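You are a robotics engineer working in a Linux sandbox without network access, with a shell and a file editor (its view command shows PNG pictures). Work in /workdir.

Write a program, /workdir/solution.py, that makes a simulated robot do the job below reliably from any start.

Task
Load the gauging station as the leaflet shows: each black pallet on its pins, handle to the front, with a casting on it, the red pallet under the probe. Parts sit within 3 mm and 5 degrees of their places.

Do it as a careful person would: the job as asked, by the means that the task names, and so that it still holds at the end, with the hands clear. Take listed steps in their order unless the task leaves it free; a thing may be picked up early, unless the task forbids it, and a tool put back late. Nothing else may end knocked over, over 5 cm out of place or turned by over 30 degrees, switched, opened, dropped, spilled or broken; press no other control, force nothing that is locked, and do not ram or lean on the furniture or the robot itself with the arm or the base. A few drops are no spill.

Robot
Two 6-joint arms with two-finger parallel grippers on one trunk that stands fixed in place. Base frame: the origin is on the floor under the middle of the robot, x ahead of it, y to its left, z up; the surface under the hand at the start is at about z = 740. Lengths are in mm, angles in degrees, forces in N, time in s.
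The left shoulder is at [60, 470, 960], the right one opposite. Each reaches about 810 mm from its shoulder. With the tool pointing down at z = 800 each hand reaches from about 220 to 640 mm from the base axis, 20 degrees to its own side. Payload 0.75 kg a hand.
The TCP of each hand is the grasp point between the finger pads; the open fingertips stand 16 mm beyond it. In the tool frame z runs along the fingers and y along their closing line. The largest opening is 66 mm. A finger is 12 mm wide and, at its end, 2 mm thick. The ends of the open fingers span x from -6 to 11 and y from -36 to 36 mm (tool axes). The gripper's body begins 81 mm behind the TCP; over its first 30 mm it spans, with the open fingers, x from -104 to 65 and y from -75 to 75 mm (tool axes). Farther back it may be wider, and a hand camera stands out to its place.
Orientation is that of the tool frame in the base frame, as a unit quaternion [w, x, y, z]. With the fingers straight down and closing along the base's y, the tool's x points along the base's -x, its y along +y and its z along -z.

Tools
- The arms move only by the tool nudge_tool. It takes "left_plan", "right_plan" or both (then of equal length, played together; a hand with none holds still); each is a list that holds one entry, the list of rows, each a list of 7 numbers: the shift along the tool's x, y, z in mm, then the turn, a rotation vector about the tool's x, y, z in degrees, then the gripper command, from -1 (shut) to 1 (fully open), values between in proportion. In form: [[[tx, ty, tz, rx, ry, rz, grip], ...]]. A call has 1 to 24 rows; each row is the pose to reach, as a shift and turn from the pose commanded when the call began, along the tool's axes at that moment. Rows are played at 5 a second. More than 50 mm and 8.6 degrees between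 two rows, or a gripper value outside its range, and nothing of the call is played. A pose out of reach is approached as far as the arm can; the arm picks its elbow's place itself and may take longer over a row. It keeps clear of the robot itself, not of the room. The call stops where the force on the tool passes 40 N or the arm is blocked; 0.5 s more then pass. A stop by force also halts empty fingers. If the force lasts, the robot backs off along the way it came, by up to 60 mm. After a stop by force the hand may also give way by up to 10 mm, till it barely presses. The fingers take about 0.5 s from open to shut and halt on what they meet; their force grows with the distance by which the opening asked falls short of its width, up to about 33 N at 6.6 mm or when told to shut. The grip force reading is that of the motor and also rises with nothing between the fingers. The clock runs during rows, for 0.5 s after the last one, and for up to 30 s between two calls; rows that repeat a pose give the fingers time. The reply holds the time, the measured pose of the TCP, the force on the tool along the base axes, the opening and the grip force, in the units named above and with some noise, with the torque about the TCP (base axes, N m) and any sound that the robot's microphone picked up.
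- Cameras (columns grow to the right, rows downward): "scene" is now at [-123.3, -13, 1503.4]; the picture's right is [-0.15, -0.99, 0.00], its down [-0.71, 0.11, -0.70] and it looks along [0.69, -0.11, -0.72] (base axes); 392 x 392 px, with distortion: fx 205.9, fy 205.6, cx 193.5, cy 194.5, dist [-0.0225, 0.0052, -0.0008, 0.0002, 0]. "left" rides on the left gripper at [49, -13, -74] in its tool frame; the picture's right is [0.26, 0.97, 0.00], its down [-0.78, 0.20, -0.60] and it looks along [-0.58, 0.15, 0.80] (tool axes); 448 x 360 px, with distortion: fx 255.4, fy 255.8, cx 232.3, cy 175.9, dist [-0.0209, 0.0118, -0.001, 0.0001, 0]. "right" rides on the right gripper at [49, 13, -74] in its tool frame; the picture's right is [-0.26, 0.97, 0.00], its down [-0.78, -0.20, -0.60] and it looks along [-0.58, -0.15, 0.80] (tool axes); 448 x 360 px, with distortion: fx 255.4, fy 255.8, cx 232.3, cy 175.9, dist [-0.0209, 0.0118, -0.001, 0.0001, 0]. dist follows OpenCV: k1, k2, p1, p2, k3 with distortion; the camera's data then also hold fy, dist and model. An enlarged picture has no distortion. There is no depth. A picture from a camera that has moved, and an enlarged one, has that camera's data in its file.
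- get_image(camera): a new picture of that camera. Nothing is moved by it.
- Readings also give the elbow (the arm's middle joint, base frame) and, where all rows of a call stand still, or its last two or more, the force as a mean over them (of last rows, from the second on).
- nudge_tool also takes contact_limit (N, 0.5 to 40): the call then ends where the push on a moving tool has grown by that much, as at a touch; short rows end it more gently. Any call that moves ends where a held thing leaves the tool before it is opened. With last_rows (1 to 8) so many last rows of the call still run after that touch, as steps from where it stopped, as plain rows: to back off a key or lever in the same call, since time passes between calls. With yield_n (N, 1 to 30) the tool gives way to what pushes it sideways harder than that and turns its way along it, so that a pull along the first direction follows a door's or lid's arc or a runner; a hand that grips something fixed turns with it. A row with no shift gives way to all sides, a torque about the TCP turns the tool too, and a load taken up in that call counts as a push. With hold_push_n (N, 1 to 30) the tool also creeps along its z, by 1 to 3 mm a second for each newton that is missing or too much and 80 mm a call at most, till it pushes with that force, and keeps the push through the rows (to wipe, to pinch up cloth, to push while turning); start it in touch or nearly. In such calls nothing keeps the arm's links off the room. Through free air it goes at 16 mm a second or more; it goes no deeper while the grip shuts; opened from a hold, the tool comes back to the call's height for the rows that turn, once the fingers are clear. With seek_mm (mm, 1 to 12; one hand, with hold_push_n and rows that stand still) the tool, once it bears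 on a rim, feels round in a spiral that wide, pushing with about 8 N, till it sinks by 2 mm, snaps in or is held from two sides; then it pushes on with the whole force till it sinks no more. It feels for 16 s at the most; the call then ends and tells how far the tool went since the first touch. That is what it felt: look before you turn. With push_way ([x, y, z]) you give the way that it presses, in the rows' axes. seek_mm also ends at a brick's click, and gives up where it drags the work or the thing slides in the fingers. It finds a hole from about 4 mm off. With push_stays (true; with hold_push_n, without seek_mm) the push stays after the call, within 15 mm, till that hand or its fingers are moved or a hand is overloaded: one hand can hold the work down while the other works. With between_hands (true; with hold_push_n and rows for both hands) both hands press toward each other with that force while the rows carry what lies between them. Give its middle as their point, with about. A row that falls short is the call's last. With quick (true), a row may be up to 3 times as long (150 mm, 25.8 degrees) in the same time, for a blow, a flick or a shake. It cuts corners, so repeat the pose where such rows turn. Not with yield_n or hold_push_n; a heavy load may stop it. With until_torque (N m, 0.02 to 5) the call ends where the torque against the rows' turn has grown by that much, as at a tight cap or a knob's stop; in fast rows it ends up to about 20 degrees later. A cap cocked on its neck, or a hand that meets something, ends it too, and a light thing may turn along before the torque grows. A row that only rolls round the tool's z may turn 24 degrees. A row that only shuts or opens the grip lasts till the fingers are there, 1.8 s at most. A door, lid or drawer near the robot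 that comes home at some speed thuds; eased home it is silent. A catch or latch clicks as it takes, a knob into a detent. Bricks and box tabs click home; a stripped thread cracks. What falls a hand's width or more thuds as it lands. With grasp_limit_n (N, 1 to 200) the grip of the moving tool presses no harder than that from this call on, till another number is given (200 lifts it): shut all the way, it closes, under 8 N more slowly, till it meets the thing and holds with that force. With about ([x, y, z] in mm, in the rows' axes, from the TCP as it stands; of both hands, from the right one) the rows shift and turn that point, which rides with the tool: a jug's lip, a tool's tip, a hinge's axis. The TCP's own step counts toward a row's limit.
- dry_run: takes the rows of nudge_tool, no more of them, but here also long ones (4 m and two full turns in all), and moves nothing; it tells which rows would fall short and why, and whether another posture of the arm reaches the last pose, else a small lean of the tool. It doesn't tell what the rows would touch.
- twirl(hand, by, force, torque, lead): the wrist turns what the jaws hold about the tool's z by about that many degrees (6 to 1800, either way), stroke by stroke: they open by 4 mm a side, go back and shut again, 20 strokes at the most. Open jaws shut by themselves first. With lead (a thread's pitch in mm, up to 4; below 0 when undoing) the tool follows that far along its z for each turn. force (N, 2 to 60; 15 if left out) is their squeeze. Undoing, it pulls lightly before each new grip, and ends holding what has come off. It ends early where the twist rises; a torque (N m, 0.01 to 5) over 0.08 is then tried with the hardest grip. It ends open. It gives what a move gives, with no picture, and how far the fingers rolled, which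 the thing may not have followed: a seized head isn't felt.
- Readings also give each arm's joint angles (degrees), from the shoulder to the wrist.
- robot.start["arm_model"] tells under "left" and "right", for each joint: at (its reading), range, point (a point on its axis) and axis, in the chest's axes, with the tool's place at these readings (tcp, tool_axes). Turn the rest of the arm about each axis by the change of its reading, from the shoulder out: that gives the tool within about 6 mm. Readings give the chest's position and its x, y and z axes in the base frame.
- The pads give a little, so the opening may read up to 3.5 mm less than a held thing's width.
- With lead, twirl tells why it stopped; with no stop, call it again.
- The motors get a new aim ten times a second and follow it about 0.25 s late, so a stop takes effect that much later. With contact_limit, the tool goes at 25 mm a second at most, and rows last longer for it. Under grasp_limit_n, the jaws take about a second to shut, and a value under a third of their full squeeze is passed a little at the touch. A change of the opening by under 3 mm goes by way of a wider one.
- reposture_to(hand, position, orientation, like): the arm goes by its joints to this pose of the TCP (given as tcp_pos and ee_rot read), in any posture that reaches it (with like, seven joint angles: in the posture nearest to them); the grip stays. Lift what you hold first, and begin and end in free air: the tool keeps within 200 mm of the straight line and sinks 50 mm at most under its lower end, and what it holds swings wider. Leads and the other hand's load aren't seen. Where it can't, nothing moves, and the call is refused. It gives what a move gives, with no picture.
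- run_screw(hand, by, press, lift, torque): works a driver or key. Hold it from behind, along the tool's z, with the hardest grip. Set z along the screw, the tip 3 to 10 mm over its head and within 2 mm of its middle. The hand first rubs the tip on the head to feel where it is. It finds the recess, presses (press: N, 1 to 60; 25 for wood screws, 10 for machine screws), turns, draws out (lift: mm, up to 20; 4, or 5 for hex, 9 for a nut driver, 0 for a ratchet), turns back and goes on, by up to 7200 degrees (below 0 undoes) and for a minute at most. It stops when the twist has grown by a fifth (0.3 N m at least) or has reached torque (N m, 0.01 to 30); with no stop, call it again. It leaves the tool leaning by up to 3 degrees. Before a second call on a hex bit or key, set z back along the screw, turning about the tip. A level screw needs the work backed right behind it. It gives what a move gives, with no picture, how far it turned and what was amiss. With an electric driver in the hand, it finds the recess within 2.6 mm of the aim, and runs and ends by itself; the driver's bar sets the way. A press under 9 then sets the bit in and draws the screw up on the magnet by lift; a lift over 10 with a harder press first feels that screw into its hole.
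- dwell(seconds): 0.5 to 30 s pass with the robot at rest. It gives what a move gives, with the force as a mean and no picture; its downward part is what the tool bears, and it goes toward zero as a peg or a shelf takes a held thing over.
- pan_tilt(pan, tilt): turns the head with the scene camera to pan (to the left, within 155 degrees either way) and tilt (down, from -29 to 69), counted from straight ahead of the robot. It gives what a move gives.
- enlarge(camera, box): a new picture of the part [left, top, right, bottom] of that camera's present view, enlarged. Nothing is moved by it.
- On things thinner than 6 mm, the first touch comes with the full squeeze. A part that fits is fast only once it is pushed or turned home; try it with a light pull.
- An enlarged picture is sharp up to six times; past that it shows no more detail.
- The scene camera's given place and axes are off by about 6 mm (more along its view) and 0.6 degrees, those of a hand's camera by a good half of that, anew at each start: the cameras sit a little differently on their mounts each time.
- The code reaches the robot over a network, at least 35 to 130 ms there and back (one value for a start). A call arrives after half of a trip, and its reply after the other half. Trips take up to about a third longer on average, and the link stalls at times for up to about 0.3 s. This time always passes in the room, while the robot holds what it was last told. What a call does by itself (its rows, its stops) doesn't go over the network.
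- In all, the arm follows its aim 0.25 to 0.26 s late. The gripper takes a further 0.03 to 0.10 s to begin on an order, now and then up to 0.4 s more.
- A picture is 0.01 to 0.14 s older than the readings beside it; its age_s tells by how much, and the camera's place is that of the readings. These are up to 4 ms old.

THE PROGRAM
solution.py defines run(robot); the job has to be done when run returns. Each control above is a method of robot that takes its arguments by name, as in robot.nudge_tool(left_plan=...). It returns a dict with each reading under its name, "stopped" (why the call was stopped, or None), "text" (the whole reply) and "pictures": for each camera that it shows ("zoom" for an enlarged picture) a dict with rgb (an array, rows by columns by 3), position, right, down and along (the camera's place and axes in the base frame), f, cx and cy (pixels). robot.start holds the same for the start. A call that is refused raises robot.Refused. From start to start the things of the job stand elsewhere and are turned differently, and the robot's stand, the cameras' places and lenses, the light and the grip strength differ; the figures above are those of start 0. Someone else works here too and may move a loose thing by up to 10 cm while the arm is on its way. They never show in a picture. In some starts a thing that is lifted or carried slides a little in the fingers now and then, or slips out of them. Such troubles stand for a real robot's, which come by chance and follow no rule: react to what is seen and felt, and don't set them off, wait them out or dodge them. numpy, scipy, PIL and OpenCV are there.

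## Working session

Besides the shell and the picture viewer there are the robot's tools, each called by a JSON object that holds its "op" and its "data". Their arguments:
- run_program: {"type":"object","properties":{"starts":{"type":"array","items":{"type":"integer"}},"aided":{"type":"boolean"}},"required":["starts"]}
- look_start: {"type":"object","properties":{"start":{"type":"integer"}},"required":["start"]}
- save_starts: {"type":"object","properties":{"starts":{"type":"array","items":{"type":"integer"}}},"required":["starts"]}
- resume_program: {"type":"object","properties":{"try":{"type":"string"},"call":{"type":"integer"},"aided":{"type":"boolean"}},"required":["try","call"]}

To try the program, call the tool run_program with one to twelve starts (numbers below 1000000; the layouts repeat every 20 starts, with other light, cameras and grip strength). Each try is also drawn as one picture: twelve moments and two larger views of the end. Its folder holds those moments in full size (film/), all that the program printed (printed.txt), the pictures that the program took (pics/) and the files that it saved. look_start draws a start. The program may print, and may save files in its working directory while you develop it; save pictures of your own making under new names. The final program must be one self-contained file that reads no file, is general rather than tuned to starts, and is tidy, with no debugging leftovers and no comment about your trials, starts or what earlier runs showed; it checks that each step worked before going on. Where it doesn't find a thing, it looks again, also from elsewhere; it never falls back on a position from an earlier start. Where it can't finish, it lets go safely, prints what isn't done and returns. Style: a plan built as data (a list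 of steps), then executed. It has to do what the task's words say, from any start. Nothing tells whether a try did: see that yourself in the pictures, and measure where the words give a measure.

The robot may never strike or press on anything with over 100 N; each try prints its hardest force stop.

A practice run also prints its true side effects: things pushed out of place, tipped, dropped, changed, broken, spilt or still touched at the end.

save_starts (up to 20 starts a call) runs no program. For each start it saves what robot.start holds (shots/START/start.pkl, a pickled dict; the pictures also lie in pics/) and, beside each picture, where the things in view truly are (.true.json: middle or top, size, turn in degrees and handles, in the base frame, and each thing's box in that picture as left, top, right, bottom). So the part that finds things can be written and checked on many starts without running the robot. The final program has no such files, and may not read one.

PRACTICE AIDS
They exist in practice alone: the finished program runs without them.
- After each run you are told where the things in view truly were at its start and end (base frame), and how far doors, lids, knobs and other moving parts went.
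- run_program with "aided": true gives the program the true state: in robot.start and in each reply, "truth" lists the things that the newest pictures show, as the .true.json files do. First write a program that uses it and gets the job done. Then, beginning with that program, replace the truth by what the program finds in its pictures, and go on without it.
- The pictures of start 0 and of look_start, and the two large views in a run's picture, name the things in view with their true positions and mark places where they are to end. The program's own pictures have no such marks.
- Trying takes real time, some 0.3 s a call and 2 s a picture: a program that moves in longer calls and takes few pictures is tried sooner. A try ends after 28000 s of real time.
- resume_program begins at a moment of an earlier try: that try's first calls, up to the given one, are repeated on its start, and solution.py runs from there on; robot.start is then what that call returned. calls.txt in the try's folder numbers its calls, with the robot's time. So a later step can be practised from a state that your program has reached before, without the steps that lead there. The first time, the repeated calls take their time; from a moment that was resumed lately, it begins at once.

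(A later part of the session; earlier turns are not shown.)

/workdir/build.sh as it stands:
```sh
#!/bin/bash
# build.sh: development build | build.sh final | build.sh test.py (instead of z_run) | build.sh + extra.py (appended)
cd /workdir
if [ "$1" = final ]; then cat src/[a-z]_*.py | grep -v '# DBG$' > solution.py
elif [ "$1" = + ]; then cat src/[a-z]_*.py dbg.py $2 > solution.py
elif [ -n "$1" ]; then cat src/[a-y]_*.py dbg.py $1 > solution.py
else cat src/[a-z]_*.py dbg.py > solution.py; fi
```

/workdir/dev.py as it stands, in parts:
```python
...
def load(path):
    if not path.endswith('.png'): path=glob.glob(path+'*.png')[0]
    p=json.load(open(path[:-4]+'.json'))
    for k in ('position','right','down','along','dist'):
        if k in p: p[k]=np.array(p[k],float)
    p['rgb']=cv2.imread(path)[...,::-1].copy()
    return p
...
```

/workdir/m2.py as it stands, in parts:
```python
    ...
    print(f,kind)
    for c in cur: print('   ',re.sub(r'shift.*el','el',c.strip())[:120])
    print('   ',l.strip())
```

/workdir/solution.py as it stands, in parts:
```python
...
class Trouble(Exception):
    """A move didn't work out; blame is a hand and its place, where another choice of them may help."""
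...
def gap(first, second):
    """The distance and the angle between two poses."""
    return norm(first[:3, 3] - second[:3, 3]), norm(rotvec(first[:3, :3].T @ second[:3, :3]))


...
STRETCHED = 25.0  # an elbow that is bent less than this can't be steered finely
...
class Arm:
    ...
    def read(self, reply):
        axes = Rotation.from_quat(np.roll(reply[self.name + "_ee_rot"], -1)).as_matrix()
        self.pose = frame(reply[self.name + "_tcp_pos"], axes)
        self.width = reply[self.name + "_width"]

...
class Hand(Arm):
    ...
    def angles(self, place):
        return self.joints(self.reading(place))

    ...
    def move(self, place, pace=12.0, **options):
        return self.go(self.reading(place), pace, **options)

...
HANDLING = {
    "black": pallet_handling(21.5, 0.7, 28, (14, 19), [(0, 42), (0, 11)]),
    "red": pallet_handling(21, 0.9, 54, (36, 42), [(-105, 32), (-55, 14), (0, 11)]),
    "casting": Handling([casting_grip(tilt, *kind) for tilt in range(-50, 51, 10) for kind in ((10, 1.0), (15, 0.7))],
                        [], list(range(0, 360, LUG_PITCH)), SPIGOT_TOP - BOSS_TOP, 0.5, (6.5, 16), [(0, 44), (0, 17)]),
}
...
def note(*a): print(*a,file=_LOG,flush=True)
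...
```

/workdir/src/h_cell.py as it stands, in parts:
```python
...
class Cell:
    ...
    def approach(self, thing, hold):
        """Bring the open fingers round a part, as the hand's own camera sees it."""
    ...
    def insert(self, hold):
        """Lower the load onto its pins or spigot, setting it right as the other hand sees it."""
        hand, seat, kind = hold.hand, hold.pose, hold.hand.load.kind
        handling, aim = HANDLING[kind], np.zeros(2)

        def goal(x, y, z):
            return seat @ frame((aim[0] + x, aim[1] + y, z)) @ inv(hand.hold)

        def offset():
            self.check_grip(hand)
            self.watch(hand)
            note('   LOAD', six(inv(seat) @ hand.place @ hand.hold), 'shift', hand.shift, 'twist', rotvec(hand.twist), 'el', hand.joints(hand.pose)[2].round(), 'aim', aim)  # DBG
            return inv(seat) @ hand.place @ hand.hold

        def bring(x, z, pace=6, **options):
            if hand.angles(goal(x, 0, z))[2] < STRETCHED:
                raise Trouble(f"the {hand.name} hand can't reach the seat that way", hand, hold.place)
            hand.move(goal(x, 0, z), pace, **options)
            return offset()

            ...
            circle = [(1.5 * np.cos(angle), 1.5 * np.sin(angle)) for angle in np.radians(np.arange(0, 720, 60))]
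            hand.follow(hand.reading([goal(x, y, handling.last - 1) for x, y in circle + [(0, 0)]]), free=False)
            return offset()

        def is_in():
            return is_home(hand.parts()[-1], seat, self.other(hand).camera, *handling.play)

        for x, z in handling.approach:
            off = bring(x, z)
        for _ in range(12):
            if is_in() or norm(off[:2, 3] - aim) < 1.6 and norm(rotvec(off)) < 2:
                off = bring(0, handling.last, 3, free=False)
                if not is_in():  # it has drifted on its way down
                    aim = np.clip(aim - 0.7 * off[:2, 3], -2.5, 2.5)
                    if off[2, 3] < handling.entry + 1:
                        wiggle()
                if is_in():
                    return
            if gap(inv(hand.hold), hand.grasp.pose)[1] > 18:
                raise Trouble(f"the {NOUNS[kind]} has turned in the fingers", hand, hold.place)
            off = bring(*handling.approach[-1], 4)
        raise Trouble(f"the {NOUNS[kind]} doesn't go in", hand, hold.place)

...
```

```bash
cd /workdir && cp -r src src_bak14 && python3 - <<'E'
p='src/h_cell.py'
s=open(p).read()
s=s.replace("""        handling, aim = HANDLING[kind], np.zeros(2)
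""","""        handling, aim, lead = HANDLING[kind], np.zeros(2), np.zeros(2)
""")
s=s.replace("""        def bring(x, z, pace=6, **options):
            if hand.angles(goal(x, 0, z))[2] < STRETCHED:
                raise Trouble(f"the {hand.name} hand can't reach the seat that way", hand, hold.place)
            hand.move(goal(x, 0, z), pace, **options)
""","""        def bring(x, y, z, pace=6, **options):
            if hand.angles(goal(x, y, z))[2] < STRETCHED:
                raise Trouble(f"the {hand.name} hand can't reach the seat that way", hand, hold.place)
            hand.move(goal(x, y, z), pace, **options)
""")
s=s.replace("""            off = bring(x, z)
""","""            off = bring(x, 0, z)
""")
s=s.replace("off = bring(0, handling.last, 3, free=False)","off = bring(0, 0, handling.last, 3, free=False)")
s=s.replace("""            off = bring(*handling.approach[-1], 4)
""","""            before, off = off, bring(*lead, handling.approach[-1][1], 4)
            if gap(before, off)[0] < 0.8:  # it hasn't budged
                lead = np.clip(lead + 0.5 * (aim - off[:2, 3]), -3, 3)
                note('   LEAD', lead)  # DBG
            else:
                lead = np.zeros(2)
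""")
open(p,'w').write(s)
E
diff src_bak14/h_cell.py src/h_cell.py; ./build.sh; python3 -c "import ast;ast.parse(open('solution.py').read())"
```

```text
270c270
<         handling, aim = HANDLING[kind], np.zeros(2)
---
>         handling, aim, lead = HANDLING[kind], np.zeros(2), np.zeros(2)
281,282c281,282
<         def bring(x, z, pace=6, **options):
<             if hand.angles(goal(x, 0, z))[2] < STRETCHED:
---
>         def bring(x, y, z, pace=6, **options):
>             if hand.angles(goal(x, y, z))[2] < STRETCHED:
284c284
<             hand.move(goal(x, 0, z), pace, **options)
---
>             hand.move(goal(x, y, z), pace, **options)
296c296
<             off = bring(x, z)
---
>             off = bring(x, 0, z)
299c299
<                 off = bring(0, handling.last, 3, free=False)
---
>                 off = bring(0, 0, handling.last, 3, free=False)
308c308,313
<             off = bring(*handling.approach[-1], 4)
---
>             before, off = off, bring(*lead, handling.approach[-1][1], 4)
>             if gap(before, off)[0] < 0.8:  # it hasn't budged
>                 lead = np.clip(lead + 0.5 * (aim - off[:2, 3]), -3, 3)
>                 note('   LEAD', lead)  # DBG
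>             else:
>                 lead = np.zeros(2)
```

{"op": "run_program", "data": {"starts": [150764,208173,661234,94815,377656,540397,812078,23919,456700,769441,305182,688903]}}

```text
start 150764: the program ran to its end; ended at 832 s after 377 calls; force stops 0; side effects: none; picture: runs/059_start150764/film.png
truly, at the start (base frame, mm): small pallet middle [273.0, 176.0, 757.0], turned 177.0 degrees; small casting middle [255.0, -106.0, 754.0], turned -66.0 degrees; small pallet middle [402.0, 198.0, 757.0], turned 175.0 degrees; small casting middle [263.0, -201.0, 754.0], turned -49.0 degrees; small pallet middle [321.0, -493.0, 757.0], turned -6.0 degrees; small casting middle [279.0, -295.0, 754.0], turned -32.0 degrees; small master pallet middle [521.0, -512.0, 759.0], turned -127.0 degrees; casting tray middle [263.0, -201.0, 747.0], turned -83.0 degrees
truly, at the end (base frame, mm): small pallet middle [436.0, -65.0, 819.0], turned -90.0 degrees; small casting middle [461.0, 35.0, 834.0], turned -150.0 degrees; small pallet middle [436.0, 35.0, 819.0], turned -90.0 degrees; small casting middle [460.0, -65.0, 834.0], turned 150.0 degrees; small pallet middle [436.0, -165.0, 819.0], turned -90.0 degrees; small casting middle [460.0, -165.0, 834.0], turned -30.0 degrees; small master pallet middle [460.0, -334.0, 779.0], turned 0.0 degrees
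The left arm was stopped: stopped in row 12 (left hand): the held thing left the tool; the commanded pose is now the measured one
For the black pallet in the middle nest: the black pallet has slipped out of the fingers.
the left hand doesn't see the casting
For the casting in the middle nest: the casting doesn't sit right.
The station is loaded.

start 208173: the program ran to its end; ended at 758 s after 346 calls; force stops 0; side effects: none; picture: runs/059_start208173/film.png
truly, at the start (base frame, mm): small pallet middle [264.0, 312.0, 757.0], turned -161.0 degrees; small casting middle [272.0, 76.0, 754.0], turned -69.0 degrees; small pallet middle [409.0, 340.0, 757.0], turned 13.0 degrees; small casting middle [275.0, -19.0, 754.0], turned -52.0 degrees; small pallet middle [279.0, -334.0, 757.0], turned 10.0 degrees; small casting middle [287.0, -113.0, 754.0], turned -35.0 degrees; small master pallet middle [448.0, -413.0, 759.0], turned -106.0 degrees; casting tray middle [275.0, -19.0, 747.0], turned -86.0 degrees; leaflet middle [725.0, -5.0, 873.0], turned -90.0 degrees
truly, at the end (base frame, mm): small pallet middle [436.0, 35.0, 819.0], turned -90.0 degrees; small casting middle [460.0, 135.0, 834.0], turned -90.0 degrees; small pallet middle [436.0, 135.0, 819.0], turned -90.0 degrees; small casting middle [460.0, 35.0, 834.0], turned -91.0 degrees; small pallet middle [436.0, -65.0, 819.0], turned -90.0 degrees; small casting middle [460.0, -65.0, 834.0], turned -31.0 degrees; small master pallet middle [460.0, -234.0, 779.0], turned 0.0 degrees
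For the black pallet in the middle nest: the fingers don't close rightly on the black pallet.
The station is loaded.

start 661234: the program ran to its end; ended at 760 s after 349 calls; force stops 0; side effects: none; picture: runs/059_start661234/film.png
truly, at the start (base frame, mm): small pallet middle [371.0, 272.0, 757.0], turned -174.0 degrees; small casting middle [395.0, -30.0, 754.0], turned -74.0 degrees; small pallet middle [562.0, 264.0, 757.0], turned 160.0 degrees; small casting middle [389.0, -125.0, 754.0], turned -57.0 degrees; small pallet middle [368.0, -417.0, 757.0], turned 4.0 degrees; small casting middle [394.0, -229.0, 754.0], turned 56.0 degrees; small master pallet middle [540.0, -451.0, 759.0], turned -122.0 degrees; casting tray middle [389.0, -125.0, 747.0], turned -91.0 degrees
truly, at the end (base frame, mm): small pallet middle [536.0, 85.0, 819.0], turned -90.0 degrees; small casting middle [560.0, 85.0, 834.0], turned -90.0 degrees; small pallet middle [536.0, -15.0, 819.0], turned -90.0 degrees; small casting middle [561.0, -15.0, 834.0], turned 30.0 degrees; small pallet middle [536.0, -115.0, 819.0], turned -90.0 degrees; small casting middle [561.0, -115.0, 834.0], turned 90.0 degrees; small master pallet middle [560.0, -284.0, 779.0], turned 0.0 degrees
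For the black pallet in the left nest: the left hand doesn't see the black pallet.
The station is loaded.

start 94815: the program ran to its end; ended at 899 s after 429 calls; force stops 0; side effects: none; picture: runs/059_start94815/film.png
truly, at the start (base frame, mm): small pallet middle [368.0, 434.0, 757.0], turned -176.0 degrees; small casting middle [365.0, 220.0, 754.0], turned -75.0 degrees; small pallet middle [510.0, 415.0, 757.0], turned 154.0 degrees; small casting middle [358.0, 125.0, 754.0], turned -58.0 degrees; small pallet middle [373.0, -244.0, 757.0], turned -10.0 degrees; small casting middle [358.0, 30.0, 754.0], turned -41.0 degrees; small master pallet middle [570.0, -311.0, 759.0], turned 149.0 degrees; casting tray middle [358.0, 125.0, 747.0], turned -92.0 degrees
truly, at the end (base frame, mm): small pallet middle [536.0, 235.0, 819.0], turned -90.0 degrees; small casting middle [559.0, 235.0, 834.0], turned -30.0 degrees; small pallet middle [536.0, 135.0, 819.0], turned -90.0 degrees; small casting middle [560.0, 135.0, 834.0], turned -90.0 degrees; small pallet middle [536.0, 35.0, 819.0], turned -90.0 degrees; small casting middle [561.0, 35.0, 834.0], turned -29.0 degrees; small master pallet middle [560.0, -134.0, 779.0], turned 0.0 degrees
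The left arm was stopped: stopped in row 12 (left hand): the held thing left the tool; the commanded pose is now the measured one
For the black pallet in the left nest: the black pallet has slipped out of the fingers.
For the black pallet in the left nest: the left hand doesn't see the black pallet.
The left arm was stopped: stopped in row 10 (left hand): the held thing left the tool; the commanded pose is now the measured one
For the black pallet in the left nest: the black pallet has slipped out of the fingers.
For the red pallet under the probe: the right hand doesn't get round the red pallet.
The right arm was stopped: stopped in row 21 (right hand): the held thing left the tool; the commanded pose is now the measured one
For the red pallet under the probe: the right hand didn't get to its place.
the red pallet has slipped out of the fingers
The station is loaded.

start 377656: the program ran to its end; ended at 663 s after 301 calls; force stops 0; side effects: none; picture: runs/059_start377656/film.png
truly, at the start (base frame, mm): small pallet middle [246.0, 151.0, 757.0], turned -176.0 degrees; small casting middle [291.0, -27.0, 754.0], turned -79.0 degrees; small pallet middle [468.0, 291.0, 757.0], turned 17.0 degrees; small casting middle [277.0, -121.0, 754.0], turned -62.0 degrees; small pallet middle [346.0, -456.0, 757.0], turned -14.0 degrees; small casting middle [271.0, -216.0, 754.0], turned -45.0 degrees; small master pallet middle [542.0, -477.0, 759.0], turned 166.0 degrees; casting tray middle [277.0, -121.0, 747.0], turned -96.0 degrees
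truly, at the end (base frame, mm): small pallet middle [436.0, -15.0, 819.0], turned -90.0 degrees; small casting middle [459.0, 86.0, 834.0], turned -30.0 degrees; small pallet middle [436.0, 85.0, 819.0], turned -90.0 degrees; small casting middle [460.0, -15.0, 834.0], turned -30.0 degrees; small pallet middle [436.0, -115.0, 819.0], turned -90.0 degrees; small casting middle [460.0, -115.0, 834.0], turned -31.0 degrees; small master pallet middle [460.0, -284.0, 779.0], turned 1.0 degrees
The station is loaded.

start 540397: the program ran to its end; ended at 760 s after 350 calls; force stops 0; side effects: none; picture: runs/059_start540397/film.png
truly, at the start (base frame, mm): small pallet middle [395.0, 351.0, 757.0], turned -174.0 degrees; small casting middle [395.0, 18.0, 754.0], turned -74.0 degrees; small pallet middle [600.0, 382.0, 757.0], turned 179.0 degrees; small casting middle [408.0, -75.0, 754.0], turned 152.0 degrees; small pallet middle [414.0, -337.0, 757.0], turned 13.0 degrees; small casting middle [393.0, -172.0, 754.0], turned -40.0 degrees; small master pallet middle [579.0, -338.0, 759.0], turned -74.0 degrees; casting tray middle [390.0, -77.0, 747.0], turned -91.0 degrees
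truly, at the end (base frame, mm): small pallet middle [586.0, 85.0, 819.0], turned -90.0 degrees; small casting middle [610.0, 85.0, 834.0], turned -150.0 degrees; small pallet middle [586.0, 185.0, 819.0], turned -90.0 degrees; small casting middle [610.0, 185.0, 834.0], turned -150.0 degrees; small pallet middle [586.0, -15.0, 819.0], turned -90.0 degrees; small casting middle [610.0, -15.0, 834.0], turned 30.0 degrees; small master pallet middle [610.0, -184.0, 779.0], turned 0.0 degrees
The station is loaded.

start 812078: the program ran to its end; ended at 706 s after 330 calls; force stops 0; side effects: none; picture: runs/059_start812078/film.png
truly, at the start (base frame, mm): small pallet middle [304.0, 273.0, 757.0], turned -177.0 degrees; small casting middle [355.0, 17.0, 754.0], turned -78.0 degrees; small pallet middle [520.0, 259.0, 757.0], turned 174.0 degrees; small casting middle [343.0, -77.0, 754.0], turned -61.0 degrees; small pallet middle [308.0, -385.0, 757.0], turned -2.0 degrees; small casting middle [328.0, -158.0, 754.0], turned 78.0 degrees; small master pallet middle [428.0, -442.0, 759.0], turned -174.0 degrees; casting tray middle [343.0, -77.0, 747.0], turned -95.0 degrees
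truly, at the end (base frame, mm): small pallet middle [486.0, 85.0, 819.0], turned -89.0 degrees; small casting middle [510.0, 85.0, 834.0], turned -90.0 degrees; small pallet middle [486.0, -15.0, 819.0], turned -89.0 degrees; small casting middle [510.0, -15.0, 834.0], turned -30.0 degrees; small pallet middle [486.0, -115.0, 819.0], turned -90.0 degrees; small casting middle [510.0, -115.0, 834.0], turned 90.0 degrees; small master pallet middle [510.0, -284.0, 779.0], turned 0.0 degrees
The station is loaded.

start 23919: the program ran to its end; ended at 871 s after 390 calls; force stops 0; side effects: none; picture: runs/059_start23919/film.png
truly, at the start (base frame, mm): small pallet middle [368.0, 232.0, 757.0], turned -169.0 degrees; small casting middle [359.0, -11.0, 754.0], turned -76.0 degrees; small pallet middle [582.0, 332.0, 757.0], turned 152.0 degrees; small casting middle [349.0, -106.0, 754.0], turned -59.0 degrees; small pallet middle [411.0, -383.0, 757.0], turned 16.0 degrees; small casting middle [347.0, -201.0, 754.0], turned -42.0 degrees; small master pallet middle [593.0, -390.0, 759.0], turned -71.0 degrees; casting tray middle [349.0, -106.0, 747.0], turned -93.0 degrees
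truly, at the end (base frame, mm): small pallet middle [536.0, 35.0, 819.0], turned -90.0 degrees; small casting middle [560.0, 135.0, 834.0], turned -31.0 degrees; small pallet middle [536.0, 135.0, 819.0], turned -90.0 degrees; small casting middle [561.0, 35.0, 834.0], turned -90.0 degrees; small pallet middle [536.0, -65.0, 819.0], turned -90.0 degrees; small casting middle [561.0, -64.0, 834.0], turned 30.0 degrees; small master pallet middle [560.0, -234.0, 779.0], turned 0.0 degrees
The left arm was stopped: stopped in row 15 (left hand): the held thing left the tool; the commanded pose is now the measured one
For the black pallet in the left nest: the black pallet has slipped out of the fingers.
the left hand doesn't see the casting
For the casting in the right nest: the right hand can't reach the seat that way.
The right arm was stopped: stopped in row 12 (right hand): the held thing left the tool; the commanded pose is now the measured one
For the red pallet under the probe: the red pallet has slipped out of the fingers.
The station is loaded.

start 456700: the program ran to its end; ended at 865 s after 402 calls; force stops 0; side effects: none; picture: runs/059_start456700/film.png
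truly, at the start (base frame, mm): small pallet middle [343.0, 215.0, 757.0], turned 179.0 degrees; small casting middle [399.0, -23.0, 754.0], turned -115.0 degrees; small pallet middle [577.0, 264.0, 757.0], turned 145.0 degrees; small casting middle [379.0, -119.0, 754.0], turned -56.0 degrees; small pallet middle [376.0, -473.0, 757.0], turned 34.0 degrees; small casting middle [383.0, -214.0, 754.0], turned -39.0 degrees; small master pallet middle [560.0, -468.0, 759.0], turned 88.0 degrees; casting tray middle [380.0, -119.0, 747.0], turned -90.0 degrees
truly, at the end (base frame, mm): small pallet middle [536.0, -65.0, 819.0], turned -90.0 degrees; small casting middle [560.0, 35.0, 834.0], turned -150.0 degrees; small pallet middle [536.0, 35.0, 819.0], turned -91.0 degrees; small casting middle [560.0, -65.0, 834.0], turned -30.0 degrees; small pallet middle [536.0, -165.0, 819.0], turned -90.0 degrees; small casting middle [560.0, -165.0, 834.0], turned -31.0 degrees; small master pallet middle [560.0, -334.0, 779.0], turned 0.0 degrees
The right arm was stopped: stopped in row 11 (right hand): the arm was blocked; the commanded pose is now the measured one
For the black pallet in the middle nest: the black pallet doesn't come free.
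The station is loaded.

start 769441: the program ran to its end; ended at 798 s after 369 calls; force stops 0; side effects: none; picture: runs/059_start769441/film.png
truly, at the start (base frame, mm): small pallet middle [253.0, 131.0, 757.0], turned -163.0 degrees; small casting middle [268.0, -90.0, 754.0], turned -71.0 degrees; small pallet middle [423.0, 218.0, 757.0], turned 152.0 degrees; small casting middle [268.0, -185.0, 754.0], turned -54.0 degrees; small pallet middle [246.0, -444.0, 757.0], turned 1.0 degrees; small casting middle [276.0, -280.0, 754.0], turned -37.0 degrees; small master pallet middle [442.0, -527.0, 759.0], turned 63.0 degrees; casting tray middle [268.0, -185.0, 747.0], turned -88.0 degrees; leaflet middle [681.0, 62.0, 873.0], turned -81.0 degrees
truly, at the end (base frame, mm): small pallet middle [436.0, -65.0, 819.0], turned -90.0 degrees; small casting middle [460.0, 35.0, 834.0], turned 150.0 degrees; small pallet middle [436.0, 35.0, 819.0], turned -90.0 degrees; small casting middle [460.0, -65.0, 834.0], turned 150.0 degrees; small pallet middle [436.0, -165.0, 819.0], turned -90.0 degrees; small casting middle [460.0, -165.0, 834.0], turned -30.0 degrees; small master pallet middle [460.0, -334.0, 779.0], turned 0.0 degrees
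For the black pallet in the middle nest: the fingers don't close rightly on the black pallet.
For the casting in the middle nest: the right hand doesn't see the casting.
The station is loaded.

start 305182: the program ran to its end; ended at 725 s after 339 calls; force stops 0; side effects: none; picture: runs/059_start305182/film.png
truly, at the start (base frame, mm): small pallet middle [321.0, 175.0, 757.0], turned 177.0 degrees; small casting middle [325.0, -50.0, 754.0], turned -148.0 degrees; small pallet middle [510.0, 210.0, 757.0], turned 176.0 degrees; small casting middle [329.0, -160.0, 754.0], turned -52.0 degrees; small pallet middle [360.0, -468.0, 757.0], turned 29.0 degrees; small casting middle [340.0, -254.0, 754.0], turned -35.0 degrees; small master pallet middle [607.0, -471.0, 759.0], turned 80.0 degrees; casting tray middle [329.0, -160.0, 747.0], turned -86.0 degrees
truly, at the end (base frame, mm): small pallet middle [486.0, -65.0, 819.0], turned -90.0 degrees; small casting middle [510.0, 35.0, 834.0], turned -150.0 degrees; small pallet middle [486.0, 35.0, 819.0], turned -89.0 degrees; small casting middle [511.0, -66.0, 834.0], turned -30.0 degrees; small pallet middle [486.0, -165.0, 819.0], turned -90.0 degrees; small casting middle [511.0, -165.0, 834.0], turned -29.0 degrees; small master pallet middle [510.0, -334.0, 779.0], turned 0.0 degrees
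For the black pallet in the left nest: the left hand doesn't see the black pallet.
The station is loaded.

start 688903: the program ran to its end; ended at 813 s after 392 calls; force stops 0; side effects: none; picture: runs/059_start688903/film.png
truly, at the start (base frame, mm): small pallet middle [250.0, 403.0, 757.0], turned -175.0 degrees; small casting middle [294.0, 145.0, 754.0], turned -81.0 degrees; small pallet middle [412.0, 429.0, 757.0], turned 179.0 degrees; small casting middle [277.0, 52.0, 754.0], turned -64.0 degrees; small pallet middle [255.0, -198.0, 757.0], turned 10.0 degrees; small casting middle [256.0, -52.0, 754.0], turned -89.0 degrees; small master pallet middle [410.0, -321.0, 759.0], turned -67.0 degrees; casting tray middle [277.0, 52.0, 747.0], turned -98.0 degrees
truly, at the end (base frame, mm): small pallet middle [436.0, 135.0, 819.0], turned -90.0 degrees; small casting middle [460.0, 235.0, 834.0], turned -90.0 degrees; small pallet middle [436.0, 235.0, 819.0], turned -90.0 degrees; small casting middle [460.0, 135.0, 834.0], turned -90.0 degrees; small pallet middle [436.0, 35.0, 819.0], turned -90.0 degrees; small casting middle [460.0, 35.0, 834.0], turned -30.0 degrees; small master pallet middle [460.0, -134.0, 779.0], turned 0.0 degrees
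For the red pallet under the probe: the red pallet doesn't go in.
The station is loaded.
```

```bash
cd /workdir; f() { grep -v "   off\|corr\|^check" runs/059_start$1/dbg.txt | sed 's/shift.*el /el /' | grep -B$3 -A$4 "$2" | cut -c1-$5; }; echo; f 456700 "doesn't come free" 14 22 420; echo ------; f 688903 "doesn't go in" 62 22 160
```

```text
12 left sights black 0.97/159
13 left sights black 0.90/136
   at grip [ 1.9   2.25  2.43  0.48 -0.39 -0.12]
   at grip [ 0.45  0.74  0.5   0.14 -0.05 -0.12]
   width 57.7
14 survey 
things s l t r b* b b c c c
===== black pallet in the middle nest 170 call 82
move black right 0.89 raw 0.57 0.87 grip z [-0.    0.34 -0.94] at -69.0 seat from [339.96 108.69 740.     0.     0.     0.  ]
15 right sights black 0.94/127
16 right sights black 0.80/90
   at grip [ 0.63  0.81  1.16  0.26 -0.08  0.01]
   width 57.7
STOP call 93 clock: 190.9 | left_tcp_pos: [330.6, 479.9, 1096.0] | left_ee_rot: [-0.008, -0.001, 1.0, -0.001] | left_force: [-0.9, -0.1, -0.8] | left_ft_torque: [0.02, -0.01, 0.01] | left_width: 66.2 | left_finger_force: 0.1 | left_joint angles: [-2.2, -15.8, 0.0, 99.9, 0.1, 96.9, -2.1] | left_elbow: [34.7, 469.7, 1267.9] | right_tcp_pos: [269.8, 81.4, 776.2] | right_ee_rot: [-0.13, 0.703, 0.694, 0.088] | right_force
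TROUBLE the black pallet doesn't come free
search kept 1
   find black [(0.92, 151), (0.71, 121), (0.44, 44), (0.49, 27), (0.34, 32)]
   found black [339.32 111.81 740.     0.     0.     1.14] 0.92 151 raw z 742.0 tilt 0.0
17 survey 
things s l t r b* b c c c b
===== black pallet in the middle nest 216 call 105
move black right 0.91 raw 0.58 0.88 grip z [ 0.    0.5  -0.87] at -69.0 seat from [339.32 111.81 740.     0.     0.     1.14]
18 right sights black 0.94/144
19 right sights black 0.91/127
   at grip [ 1.04  2.06  1.2   0.39 -0.04 -0.14]
   width 57.6
20 left sights station 0.96/219
21 left black 0.84/152
22 left sights station 0.92/353
23 left black 0.85/153
   LOAD [-0.6  -0.2  36.07 -0.16  0.19  0.17] el 67.0 aim [0. 0.]
24 left black 0.88/163
   LOAD [-0.66  1.97 11.38  0.14  0.29  0.45] el 68.0 aim [0. 0.]
25 left black 0.79/145
   LOAD [-0.09  1.1  11.99  0.32 -0.15  0.18] el 69.0 aim [0. 0.]
26 left black 0.88/162
   LOAD [ 0.73  0.69  5.03  0.35 -0.27  0.07] el 69.0 aim [0. 0.]
------
   width 53.3
61 right sights station 0.88/281
62 right casting 0.94/120
63 right sights station 0.89/523
64 right casting 0.95/125
   LOAD [ 0.07 -0.22 44.78 -0.08  0.07 -0.22] el 86.0 aim [0. 0.]
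65 right casting 0.95/126
   LOAD [-0.21  0.28 16.21 -0.15 -0.06  0.19] el 88.0 aim [0. 0.]
66 right casting 0.97/126
   LOAD [ 0.99  0.69  1.94 -0.15 -0.19 -0.09] el 89.0 aim [0. 0.]
67 right casting 0.99/137
   FINAL [ 1.28  0.76 -0.7  -0.   -0.17 -0.17]
68 survey 
things s l t r b* b* b* c* c* c*
===== red pallet under the probe 486 call 267
move red right 0.41 raw 0.47 0.09 grip z [ 0.27  0.34 -0.9 ] at -72.0 seat from [ 432.8  -317.17  740.      0.      0.     22.96]
69 right sights red 0.93/130
70 right sights red 0.89/111
   at grip [ 0.78  0.8   0.39  0.13 -0.12  0.27]
   width 62.7
71 left sights station 0.88/168
72 left red 0.98/163
73 left sights station 0.89/255
74 left red 0.95/160
   LOAD [-104.82    0.32   31.84    0.24   -0.07   -0.05] el 80.0 aim [0. 0.]
75 left red 0.98/127
   LOAD [-54.95   0.04  12.89  -0.15  -0.24  -0.09] el 76.0 aim [0. 0.]
76 left red 0.97/129
   LOAD [ 0.77 -1.13  8.55 -0.36 -0.27 -0.38] el 68.0 aim [0. 0.]
77 left red 0.96/129
   LOAD [ 1.02 -0.37  6.09  0.36 -0.43  0.81] el 67.0 aim [0. 0.]
78 left red 0.93/126
   LOAD [-0.04  2.28  6.97  0.35 -7.24  1.94] el 69.0 aim [-0.72  0.26]
79 left red 0.94/133
   LOAD [-3.82 -1.61  8.71  0.09  0.24 -0.09] el 66.0 aim [-0.72  0.26]
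80 left red 0.94/133
   LOAD [-3.48  0.93  8.84  0.37  0.07 -0.15] el 66.0 aim [-0.72  0.26]
81 left red 0.96/132
   LOAD [-3.97 -1.42  9.34 -0.26  0.13  0.19] el 66.0 aim [-0.72  0.26]
82 left red 0.96/136
   LOAD [-4.35 -1.04  9.59 -0.03  0.25 -0.13] el 66.0 aim [-0.72  0.26]
   LEAD [1.82 0.65]
83 left red 0.95/132
   LOAD [-4.48 -1.71 10.41 -0.15  0.18  0.21] el 66.0 aim [-0.72  0.26]
84 left red 0.96/135
   LOAD [-4.21 -1.5  10.53 -0.02  0.14 -0.31] el 67.0 aim [-0.72  0.26]
   LEAD [1.75 0.88]
85 left red 0.92/130
   LOAD [-4.17 -1.5  10.52 -0.01  0.11 -0.21] el 67.0 aim [-0.72  0.26]
   LEAD [3.   1.76]
86 left red 0.97/137
   LOAD [-3.94 -1.34 11.    0.01  0.13 -0.24] el 67.0 aim [-0.72  0.26]
   LEAD [3.   2.56]
87 left red 0.96/134
   LOAD [-4.31 -1.32 11.06  0.05  0.39 -0.83] el 67.0 aim [-0.72  0.26]
   LEAD [3. 3.]
88 left red 0.96/135
   LOAD [-3.18 -1.76 11.1  -0.14 -0.25 -0.54] el 67.0 aim [-0.72  0.26]
89 left red 0.94/134
   LOAD [-4.6  -1.59 11.75 -0.11  0.37 -0.05] el 66.0 aim [-0.72  0.26]
90 left red 0.95/131
   LOAD [-3.53 -1.86 11.83 -0.17 -0.22  0.09] el 67.0 aim [-0.72  0.26]
TROUBLE the red pallet doesn't go in
91 survey 
things s l t r b* b* b* c* c* c*
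===== red pallet under the probe 616 call 340
move red right 0.76 raw 0.7 0.15 grip z [ 0.29  0.   -0.96] at -73.0 seat from [ 420.2  -269.68  740.      0.      0.    100.  ]
92 right sights red 0.88/124
93 right sights red 0.92/120
   at grip [-0.53 -0.81  0.12 -0.05  0.08 -0.28]
   width 62.1
94 left sights station 0.88/167
95 left red 0.93/157
96 left sights station 0.89/251
97 left red 0.94/159
   LOAD [-103.4     2.99   31.84   -0.01   -0.09   -0.11] el 102.0 aim [0. 0.]
98 left red 0.92/123
   LOAD [-50.81   0.48  15.25  -0.5   -0.4   -0.  ] el 97.0 aim [0. 0.]
99 left red 0.96/132
   LOAD [ 1.04 -1.1  10.54 -0.7  -0.27 -0.08] el 91.0 aim [0. 0.]
100 left red 0.99/132
   LOAD [ 0.65 -0.15  6.44  1.39 -2.7   0.88] el 90.0 aim [0. 0.]
101 left red 0.99/135
   LOAD [ 0.94  0.01  5.41  0.68 -0.86  1.2 ] el 91.0 aim [-0.45  0.1 ]
102 left red 0.96/133
```

```bash
cd /workdir && f() { grep -v "   off\|corr\|^check" runs/059_start$1/dbg.txt | sed 's/shift.*el /el /' | grep -B$3 -A$4 "$2" | cut -c1-$5; }; echo; f 150764 "doesn't sit right" 30 22 200; echo ------; f 94815 "doesn't get round" 12 40 200; echo -----; f 23919 "can't reach" 22 6 200
```

```text
43 left casting 0.88/95
   LOAD [-0.25  0.7  43.71  0.45 -0.33  0.3 ] el 74.0 aim [0. 0.]
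44 left casting 0.89/102
   LOAD [-0.42  0.47 16.85  0.05  0.05  0.26] el 77.0 aim [0. 0.]
45 left casting 0.91/102
   LOAD [-0.17  0.64  0.49  0.01  0.11 -0.05] el 78.0 aim [0. 0.]
46 left casting 0.95/144
   FINAL [-0.24  0.54 -0.47  0.1  -0.02 -0.08]
47 survey 
things s l t r b* b* c* c c b*
===== casting in the middle nest 409 call 203
move casting right 0.87 raw 0.95 0.77 grip z [-0.17  0.   -0.98] at 4.0 seat from [ 265.5  -213.15  744.      0.      0.    -19.1 ]
48 right sights casting 1.00/132
49 right sights casting 0.98/130
   at grip [ 0.69 -1.11 -0.75 -0.17  0.02 -0.14]
   width 52.8
50 left sights station 0.84/292
51 left casting 0.65/24
RETRY the left hand doesn't see the casting
52 left sights station 0.92/319
53 left casting 0.93/84
54 left sights station 0.91/637
55 left casting 0.92/102
   LOAD [-1.17  1.26 42.16 -0.01  0.   -0.13] el 58.0 aim [0. 0.]
56 left casting 0.95/99
   LOAD [ 1.1  -0.06 15.58 -0.13 -0.09 -0.21] el 61.0 aim [0. 0.]
57 left casting 0.95/91
   LOAD [-1.29  0.8   4.22  2.03  7.53 -2.22] el 62.0 aim [0. 0.]
58 left casting 0.93/129
   FINAL [-1.6   0.6  -1.69 -0.13  0.18 -4.11]
TROUBLE the casting doesn't sit right
59 survey 
things s l t r b* b* c* c? c b*
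===== casting in the middle nest 523 call 251
move casting right 0.96 raw 0.58 0.77 grip z [-0.17  0.   -0.98] at 4.0 seat from [463.55 -78.08 822.31  -0.28  -0.2  175.7 ]
60 right sights casting 1.00/132
61 right sights casting 0.95/125
   at grip [ 0.16 -0.35 -1.41  0.06 -0.11 -0.1 ]
   width 52.3
62 left sights station 0.91/317
63 left casting 0.96/96
64 left sights station 0.91/619
65 left casting 0.96/99
   LOAD [ 0.26  1.51 42.46  0.36 -0.43 -0.02] el 57.0 aim [0. 0.]
66 left casting 0.97/101
   LOAD [-1.14  1.21 17.39  0.13  0.17 -0.07] el 60.0 aim [0. 0.]
67 left casting 0.97/95
   LOAD [ 1.97  3.02 12.5   0.45 -0.52 -0.34] el 61.0 aim [0. 0.]
68 left casting 0.97/98
   LOAD [-0.76  0.01 18.75 -0.15  0.11  0.44] el 60.0 aim [0. 0.]
69 left casting 0.97/91
   LOAD [-1.08  0.1   1.27  0.62  0.3  -0.01] el 61.0 aim [0. 0.]
70 left casting 0.95/131
------
75 right sights red 0.91/146
   at grip [-0.47 -0.18 -0.54 -0.01  0.19  0.02]
   width 37.9
76 survey 
things s l t r b* b* c* c* c* b*
===== red pallet under the probe 627 call 343
move red right 0.65 raw 0.7 0.15 grip z [ 0.29  0.   -0.96] at -73.0 seat from [ 422.85 -393.04  740.     -0.     -0.   -120.  ]
77 right sights red 0.93/124
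78 right sights red 0.99/133
   at grip [-3.84  1.32 10.17  0.89  0.64 -0.24]
   at grip [-3.8   1.4  10.28  1.03  0.56 -0.22]
   at grip [-3.84  1.4  10.28  1.02  0.56 -0.11]
TROUBLE the right hand doesn't get round the red pallet
79 survey 
things s l t r b* b* c* c* c* b*
===== red pallet under the probe 650 call 364
move red right 0.4 raw 0.51 0.08 grip z [ 0.27 -0.34 -0.9 ] at -73.0 seat from [ 422.85 -393.04  740.     -0.     -0.   -120.  ]
80 right sights red 0.95/128
81 right sights red 0.84/97
   at grip [-0.02  0.7   3.12  0.32 -0.06  0.01]
   at grip [-0.12  0.61  1.35  0.27  0.15 -0.04]
   width 62.8
STOP call 377 clock: 792.2 | left_tcp_pos: [330.4, 479.9, 1096.3] | left_ee_rot: [-0.005, 0.0, 1.0, -0.001] | left_force: [-0.3, 0.0, 0.3] | left_ft_torque: [-0.02, -0.01, 0.04] | left_width: 66.2 | l
TROUBLE the right hand didn't get to its place
LOST at [ 347.29 -298.86  847.72   -2.81   -1.79  163.81] width 0.0
search kept 4
   find red [(0.99, 168), (0.78, 124), (0.17, 32), (0.17, 30), (0.16, 27)]
   found red [ 340.04 -307.34  740.      0.      0.    163.08] 0.99 168 raw z 741.0 tilt 0.0
82 survey 
things s l t b* b* c* c* c* b* r
===== red pallet under the probe 686 call 388
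move red right 0.71 raw 0.7 0.15 grip z [ 0.29  0.   -0.96] at -73.0 seat from [ 340.04 -307.34  740.      0.      0.    163.08]
83 right sights red 0.86/132
84 right sights red 0.91/128
   at grip [ 0.18 -0.64  0.65 -0.14  0.06  0.12]
   width 62.3
85 left sights station 0.92/177
86 left red 0.95/140
87 left sights station 0.88/268
88 left red 0.96/147
   LOAD [-108.03    0.13   31.83    0.07    0.05   -0.14] el 72.0 aim [0. 0.]
89 left red 0.91/124
   LOAD [-52.94   1.32  13.76   0.33  -0.02   0.35] el 65.0 aim [0. 0.]
90 left red 0.99/136
   LOAD [ 0.95  0.76 12.91  0.22 -0.15  0.18] el 56.0 aim [0. 0.]
91 left red 0.97/136
   LOAD [ 0.69 -0.08  0.99  0.07 -0.65  0.08] el 57.0 aim [0. 0.]
92 left red 0.99/149
   FINAL [0.65 0.07 0.2  0.15 0.37 0.1 ]
93 survey 
things s l t b* b* c* c* c* b* r*
754 102
-----
   LOAD [-0.34 -1.48 41.35 -0.04  0.29  0.24] el 57.0 aim [0. 0.]
35 right black 0.95/161
   LOAD [-0.38  0.87 10.53  0.02  0.24 -0.42] el 60.0 aim [0. 0.]
36 right black 0.82/141
   LOAD [-0.18 -0.02  0.92 -0.1  -0.12 -0.11] el 61.0 aim [0. 0.]
37 right black 0.91/167
   FINAL [ 0.08 -0.14  0.69  0.3  -0.16 -0.19]
38 survey 
things s l t r b* b* c c c b*
===== casting in the right nest 475 call 167
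move casting right 0.88 raw 0.85 0.49 grip z [ 0.5   0.   -0.87] at -2.0 seat from [ 347.67 -197.32  744.      0.      0.    -12.3 ]
39 right sights casting 0.92/137
40 right sights casting 0.85/127
   at grip [-0.57  0.72 -0.92 -0.27  0.12 -0.25]
   width 53.8
41 left sights station 0.85/356
42 left casting 0.53/42
RETRY the left hand doesn't see the casting
43 left sights station 0.87/392
44 left casting 0.96/70
   TURNED [  2.63  -3.05  -0.24  -1.68 -13.75   1.2 ]
45 left sights station 0.86/599
TROUBLE the right hand can't reach the seat that way
46 survey 
things s l t r b* b* c c c b*
===== casting in the right nest 590 call 207
move casting right 0.58 raw 0.6 0.51 grip z [ 0.5   0.   -0.87] at -2.0 seat from [ 343.82 -202.17  744.      0.      0.    -20.  ]
47 right sights casting 0.92/132
48 right sights casting 0.86/128
```

```bash
cd /workdir && cat > m1.py <<'E'
import pickle, sys, numpy as np
np.set_printoptions(precision=1,suppress=True,linewidth=220)
C=pickle.load(open(f'runs/{sys.argv[1]}/calls.pkl','rb')); a,b,h=int(sys.argv[2]),int(sys.argv[3]),sys.argv[4]
for n,name,k,r in C:
    if a<=n<=b and name=='nudge_tool' and h+'_plan' in k:
        rows=np.array(k[h+'_plan'][0])
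        print(n,len(rows),'pos',r[h+'_tcp_pos'],'F',r[h+'_force'],'T',r[h+'_ft_torque'],'q',r[h+'_joint angles'],'w',r[h+'_width'],'row',rows[max(-2,-len(rows)),:6],r['stopped'] or '')
E
python3 m1.py 059_start688903 282 330 right; echo; python3 m1.py 059_start456700 84 100 right
```

```text
287 7 pos [474.2, -285.2, 827.1] F [-0.1, -0.5, -6.2] T [-0.25, -0.09, -0.04] q [12.4, 40.7, 0.0, 79.8, 27.7, 79.0, 3.0] w 62.7 row [ 6.5  4.9  7.7 -0.4  3.5 -2. ] 
289 18 pos [474.3, -235.9, 808.5] F [2.0, 0.3, -6.8] T [-0.34, -0.03, -0.04] q [17.9, 45.0, 0.0, 75.6, 29.6, 76.7, 7.2] w 62.7 row [-12.4  37.8  41.8  -0.2   0.5   0.4] 
291 18 pos [474.6, -180.9, 805.1] F [2.7, 1.1, -6.0] T [-0.28, 0.07, 0.0] q [23.5, 49.3, 0.0, 67.8, 30.8, 77.6, 13.5] w 62.7 row [-5.1 47.9 30.8  0.   1.4  0.6] 
293 10 pos [475.7, -180.6, 802.7] F [-1.6, -0.2, -5.1] T [-0.27, -0.08, -0.04] q [23.5, 49.7, 0.0, 67.4, 30.7, 77.4, 12.8] w 62.6 row [ -6.8 -10.2  17.4   0.7   0.9   0.1] 
295 17 pos [474.4, -183.3, 795.1] F [0.0, -0.8, -4.8] T [-0.34, -0.17, 0.01] q [23.5, 49.6, 0.0, 69.0, 30.3, 75.5, 12.8] w 60.0 row [ 1.4  3.3 -7.1  0.  -2.1 -0.7] 
297 10 pos [472.7, -184.6, 804.8] F [-1.3, -2.3, -9.1] T [-0.13, -0.15, -0.04] q [25.6, 49.3, 0.0, 65.8, 23.9, 79.2, 21.6] w 60.0 row [  6.5  12.4 -22.6   6.1  -2.1   3.3] 
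299 6 pos [471.0, -184.0, 804.4] F [0.5, 0.1, -6.9] T [-0.2, -0.05, -0.08] q [25.6, 49.0, 0.0, 66.6, 24.2, 78.7, 21.5] w 60.0 row [ 4.9  5.9 -8.2 -0.7 -0.9 -0.5] 
301 6 pos [473.0, -184.7, 805.3] F [1.7, -1.5, -9.1] T [-0.22, -0.07, -0.01] q [25.6, 48.9, 0.0, 66.3, 23.7, 78.7, 21.4] w 60.0 row [  1.    7.  -13.4  -0.3  -1.5  -0.8] 
303 6 pos [472.5, -184.7, 805.8] F [1.3, -3.2, -10.0] T [-0.17, 0.03, -0.08] q [25.6, 48.9, 0.0, 66.3, 23.8, 78.8, 21.7] w 60.0 row [  3.9   6.6 -11.6  -0.7  -0.9  -0.3] 
305 7 pos [473.1, -185.0, 806.9] F [1.4, -5.7, -6.7] T [0.33, -0.14, -0.04] q [25.6, 48.9, 0.0, 66.2, 23.7, 79.0, 21.4] w 60.0 row [ 1.   5.4 -0.4 -0.3 -0.1 -0. ] 
307 6 pos [472.5, -184.7, 807.0] F [0.7, -4.4, -8.9] T [-0.04, -0.05, -0.07] q [25.6, 48.7, 0.0, 66.5, 23.9, 78.7, 21.8] w 60.0 row [  3.2   4.9 -10.   -0.8  -1.   -0.3] 
309 7 pos [472.6, -184.7, 807.0] F [-1.9, -6.4, -10.3] T [0.05, -0.17, -0.05] q [25.6, 48.7, 0.0, 66.5, 23.9, 78.7, 21.7] w 60.0 row [-0.1  0.5 11.8  0.2  1.1  0.5] 
311 7 pos [472.5, -184.7, 807.0] F [-2.5, -8.3, -8.7] T [0.28, -0.13, -0.07] q [25.6, 48.7, 0.0, 66.5, 23.9, 78.7, 21.7] w 60.0 row [ 1.9  4.5  1.9 -0.5  0.   0.3] 
313 7 pos [471.7, -185.0, 806.9] F [-3.0, -8.2, -11.1] T [-0.05, 0.08, -0.25] q [25.6, 48.4, 0.0, 67.0, 23.9, 78.4, 22.4] w 60.0 row [ 4.5  7.4 -8.5 -1.  -0.8 -0.3] 
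315 7 pos [472.6, -184.1, 806.3] F [2.1, -5.1, -6.3] T [0.28, 0.02, -0.18] q [25.5, 48.5, 0.0, 67.0, 24.2, 78.1, 21.7] w 60.0 row [ 0.4 -1.  13.4 -0.2  1.3  0.2] 
317 6 pos [473.0, -185.2, 807.6] F [-6.7, -10.1, -8.9] T [0.11, -0.17, -0.12] q [25.6, 48.6, 0.0, 66.4, 23.5, 78.8, 21.8] w 60.0 row [-3.9 -6.9  9.1  1.4  0.8  0.2] 
319 6 pos [473.3, -184.4, 807.2] F [-2.5, -6.7, -6.6] T [0.28, -0.1, -0.05] q [25.5, 48.6, 0.0, 66.6, 24.0, 78.5, 21.3] w 60.0 row [ 1.3 -2.5 15.2  0.2  1.6  0.3] 
325 5 pos [473.6, -184.8, 807.3] F [3.1, -3.1, -7.2] T [-0.22, 0.1, -0.03] q [25.6, 48.6, 0.0, 66.5, 23.7, 78.5, 21.3] w 60.0 row [-1.5 -2.4 -2.  -0.2 -0.2 -0.1] 
326 15 pos [472.8, -236.0, 808.3] F [3.8, 1.3, -6.0] T [-0.37, 0.08, 0.05] q [20.3, 44.5, 0.0, 74.5, 23.1, 76.8, 15.1] w 60.0 row [ -1.  -54.3 -25.3   0.4  -1.4  -0.4] 
327 16 pos [472.8, -291.5, 824.2] F [1.1, -0.2, -5.9] T [-0.32, -0.04, 0.05] q [14.4, 39.9, 0.0, 79.9, 21.2, 78.0, 9.9] w 60.0 row [  6.9 -52.3 -40.3   0.7  -0.9  -0.2] 
328 9 pos [444.1, -330.4, 814.1] F [0.6, 0.2, -6.6] T [-0.35, -0.12, 0.02] q [11.8, 37.0, 0.0, 88.0, 17.4, 77.0, -2.0] w 60.0 row [ 23.  -48.4   2.4   4.2   2.2  -9. ] 
329 10 pos [444.0, -330.7, 785.0] F [-3.8, -1.3, -5.6] T [-0.32, -0.26, -0.01] q [11.7, 40.4, 0.0, 88.3, 17.7, 73.6, -3.3] w 60.0 row [ -9.9 -15.6  36.5   0.    1.3   0.7] 
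330 11 pos [444.0, -334.1, 774.2] F [-0.4, -0.4, -3.4] T [-0.25, -0.22, 0.0] q [11.5, 41.6, 0.0, 88.4, 17.5, 72.4, -3.6] w 60.3 row [ -2.5 -12.5  20.2   0.5   1.4   0.6] 

84 23 pos [268.1, 84.3, 849.8] F [0.9, 1.3, -0.3] T [-0.04, 0.03, 0.02] q [66.8, 42.7, 0.0, 67.4, 9.9, 52.0, 151.8] w 66.0 row [272.2  -5.6 157.4   1.4  10.9  39. ] 
86 11 pos [269.4, 83.6, 797.4] F [-0.6, -2.4, -0.5] T [0.08, -0.04, -0.03] q [65.9, 47.9, 0.0, 68.3, 13.7, 47.1, 148.3] w 66.0 row [-29.6   0.7  62.1   2.6  -1.4   1.1] 
89 8 pos [269.9, 83.9, 797.9] F [-1.9, -2.4, -0.3] T [0.11, -0.05, -0.02] q [65.9, 47.9, 0.0, 68.1, 13.7, 47.3, 148.3] w 66.0 row [ 0.  0.  0. -0.  0. -0.] 
90 8 pos [271.2, 87.2, 779.4] F [-0.8, 0.4, -0.3] T [-0.07, 0.02, 0.03] q [65.9, 50.4, 0.0, 67.3, 14.3, 45.5, 148.2] w 66.0 row [-9.8  3.1 30.   0.2 -0.5  0.6] 
91 8 pos [272.4, 89.1, 771.3] F [1.2, 1.8, -0.1] T [-0.14, 0.1, 0.0] q [65.8, 51.5, 0.0, 66.7, 14.5, 44.7, 147.8] w 66.0 row [-8.5  0.4 19.5  0.3 -0.9  0.1] 
92 8 pos [272.8, 88.9, 771.2] F [2.0, 3.5, 2.1] T [-0.34, 0.18, 0.03] q [65.8, 51.5, 0.0, 66.8, 14.6, 44.6, 147.6] w 57.7 row [0. 0. 0. 0. 0. 0.] 
93 12 pos [269.8, 81.4, 776.2] F [0.4, -0.7, -0.3] T [0.13, -0.08, -0.04] q [65.7, 51.0, 0.0, 66.0, 13.8, 48.8, 148.5] w 57.7 row [ 33.3   1.8 -62.8  -1.2   3.3  -1.1] stopped in row 11 (right hand): the arm was blocked; the commanded pose is now the measured one
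94 7 pos [274.5, 92.6, 778.9] F [1.4, 2.8, -5.9] T [-0.1, 0.23, -0.01] q [65.7, 51.1, 0.0, 66.2, 14.9, 44.8, 147.3] w 57.7 row [13.6  5.8 -1.4 -1.7  4.2 -0.8] 
95 8 pos [275.5, 95.4, 784.5] F [0.4, 1.9, -2.5] T [-0.05, -0.01, 0.0] q [65.7, 50.7, 0.0, 65.9, 14.9, 44.8, 147.0] w 66.0 row [-0.  0.  0. -0. -0. -0.] 
96 19 pos [276.7, 83.1, 878.4] F [-0.3, -1.5, 0.2] T [-0.04, 0.07, -0.01] q [64.9, 39.5, 0.0, 68.5, 14.0, 51.7, 148.1] w 66.0 row [ 22.5  -1.2 -91.6  -0.2   1.1  -0.1] 
98 24 pos [431.4, -285.0, 1038.8] F [4.3, 1.5, 0.5] T [0.08, -0.11, -0.04] q [23.2, 6.1, 0.0, 87.1, 7.0, 80.1, 55.7] w 66.0 row [-253.9  150.7 -288.2    1.7  -16.5  -54.4] 
99 22 pos [331.6, -483.8, 1097.2] F [2.6, 0.5, -1.1] T [-0.06, -0.12, 0.01] q [-4.1, -14.5, 0.0, 98.5, 1.8, 98.7, -3.4] w 66.0 row [ -20.1 -205.8  -91.4    9.5    3.9  -32.5] 
```

```bash
cd /workdir && python3 - <<'E'
import cv2,numpy as np
ims=[cv2.imread(f'runs/059_start688903/d{n:03d}.jpg') for n in (76,77,78,79,84,89)]
ims=[cv2.resize(i,(600,480)) for i in ims]
cv2.imwrite('view/m1.png',np.vstack([np.hstack(ims[:3]),np.hstack(ims[3:])]))
E
```

```text
(no output)
```

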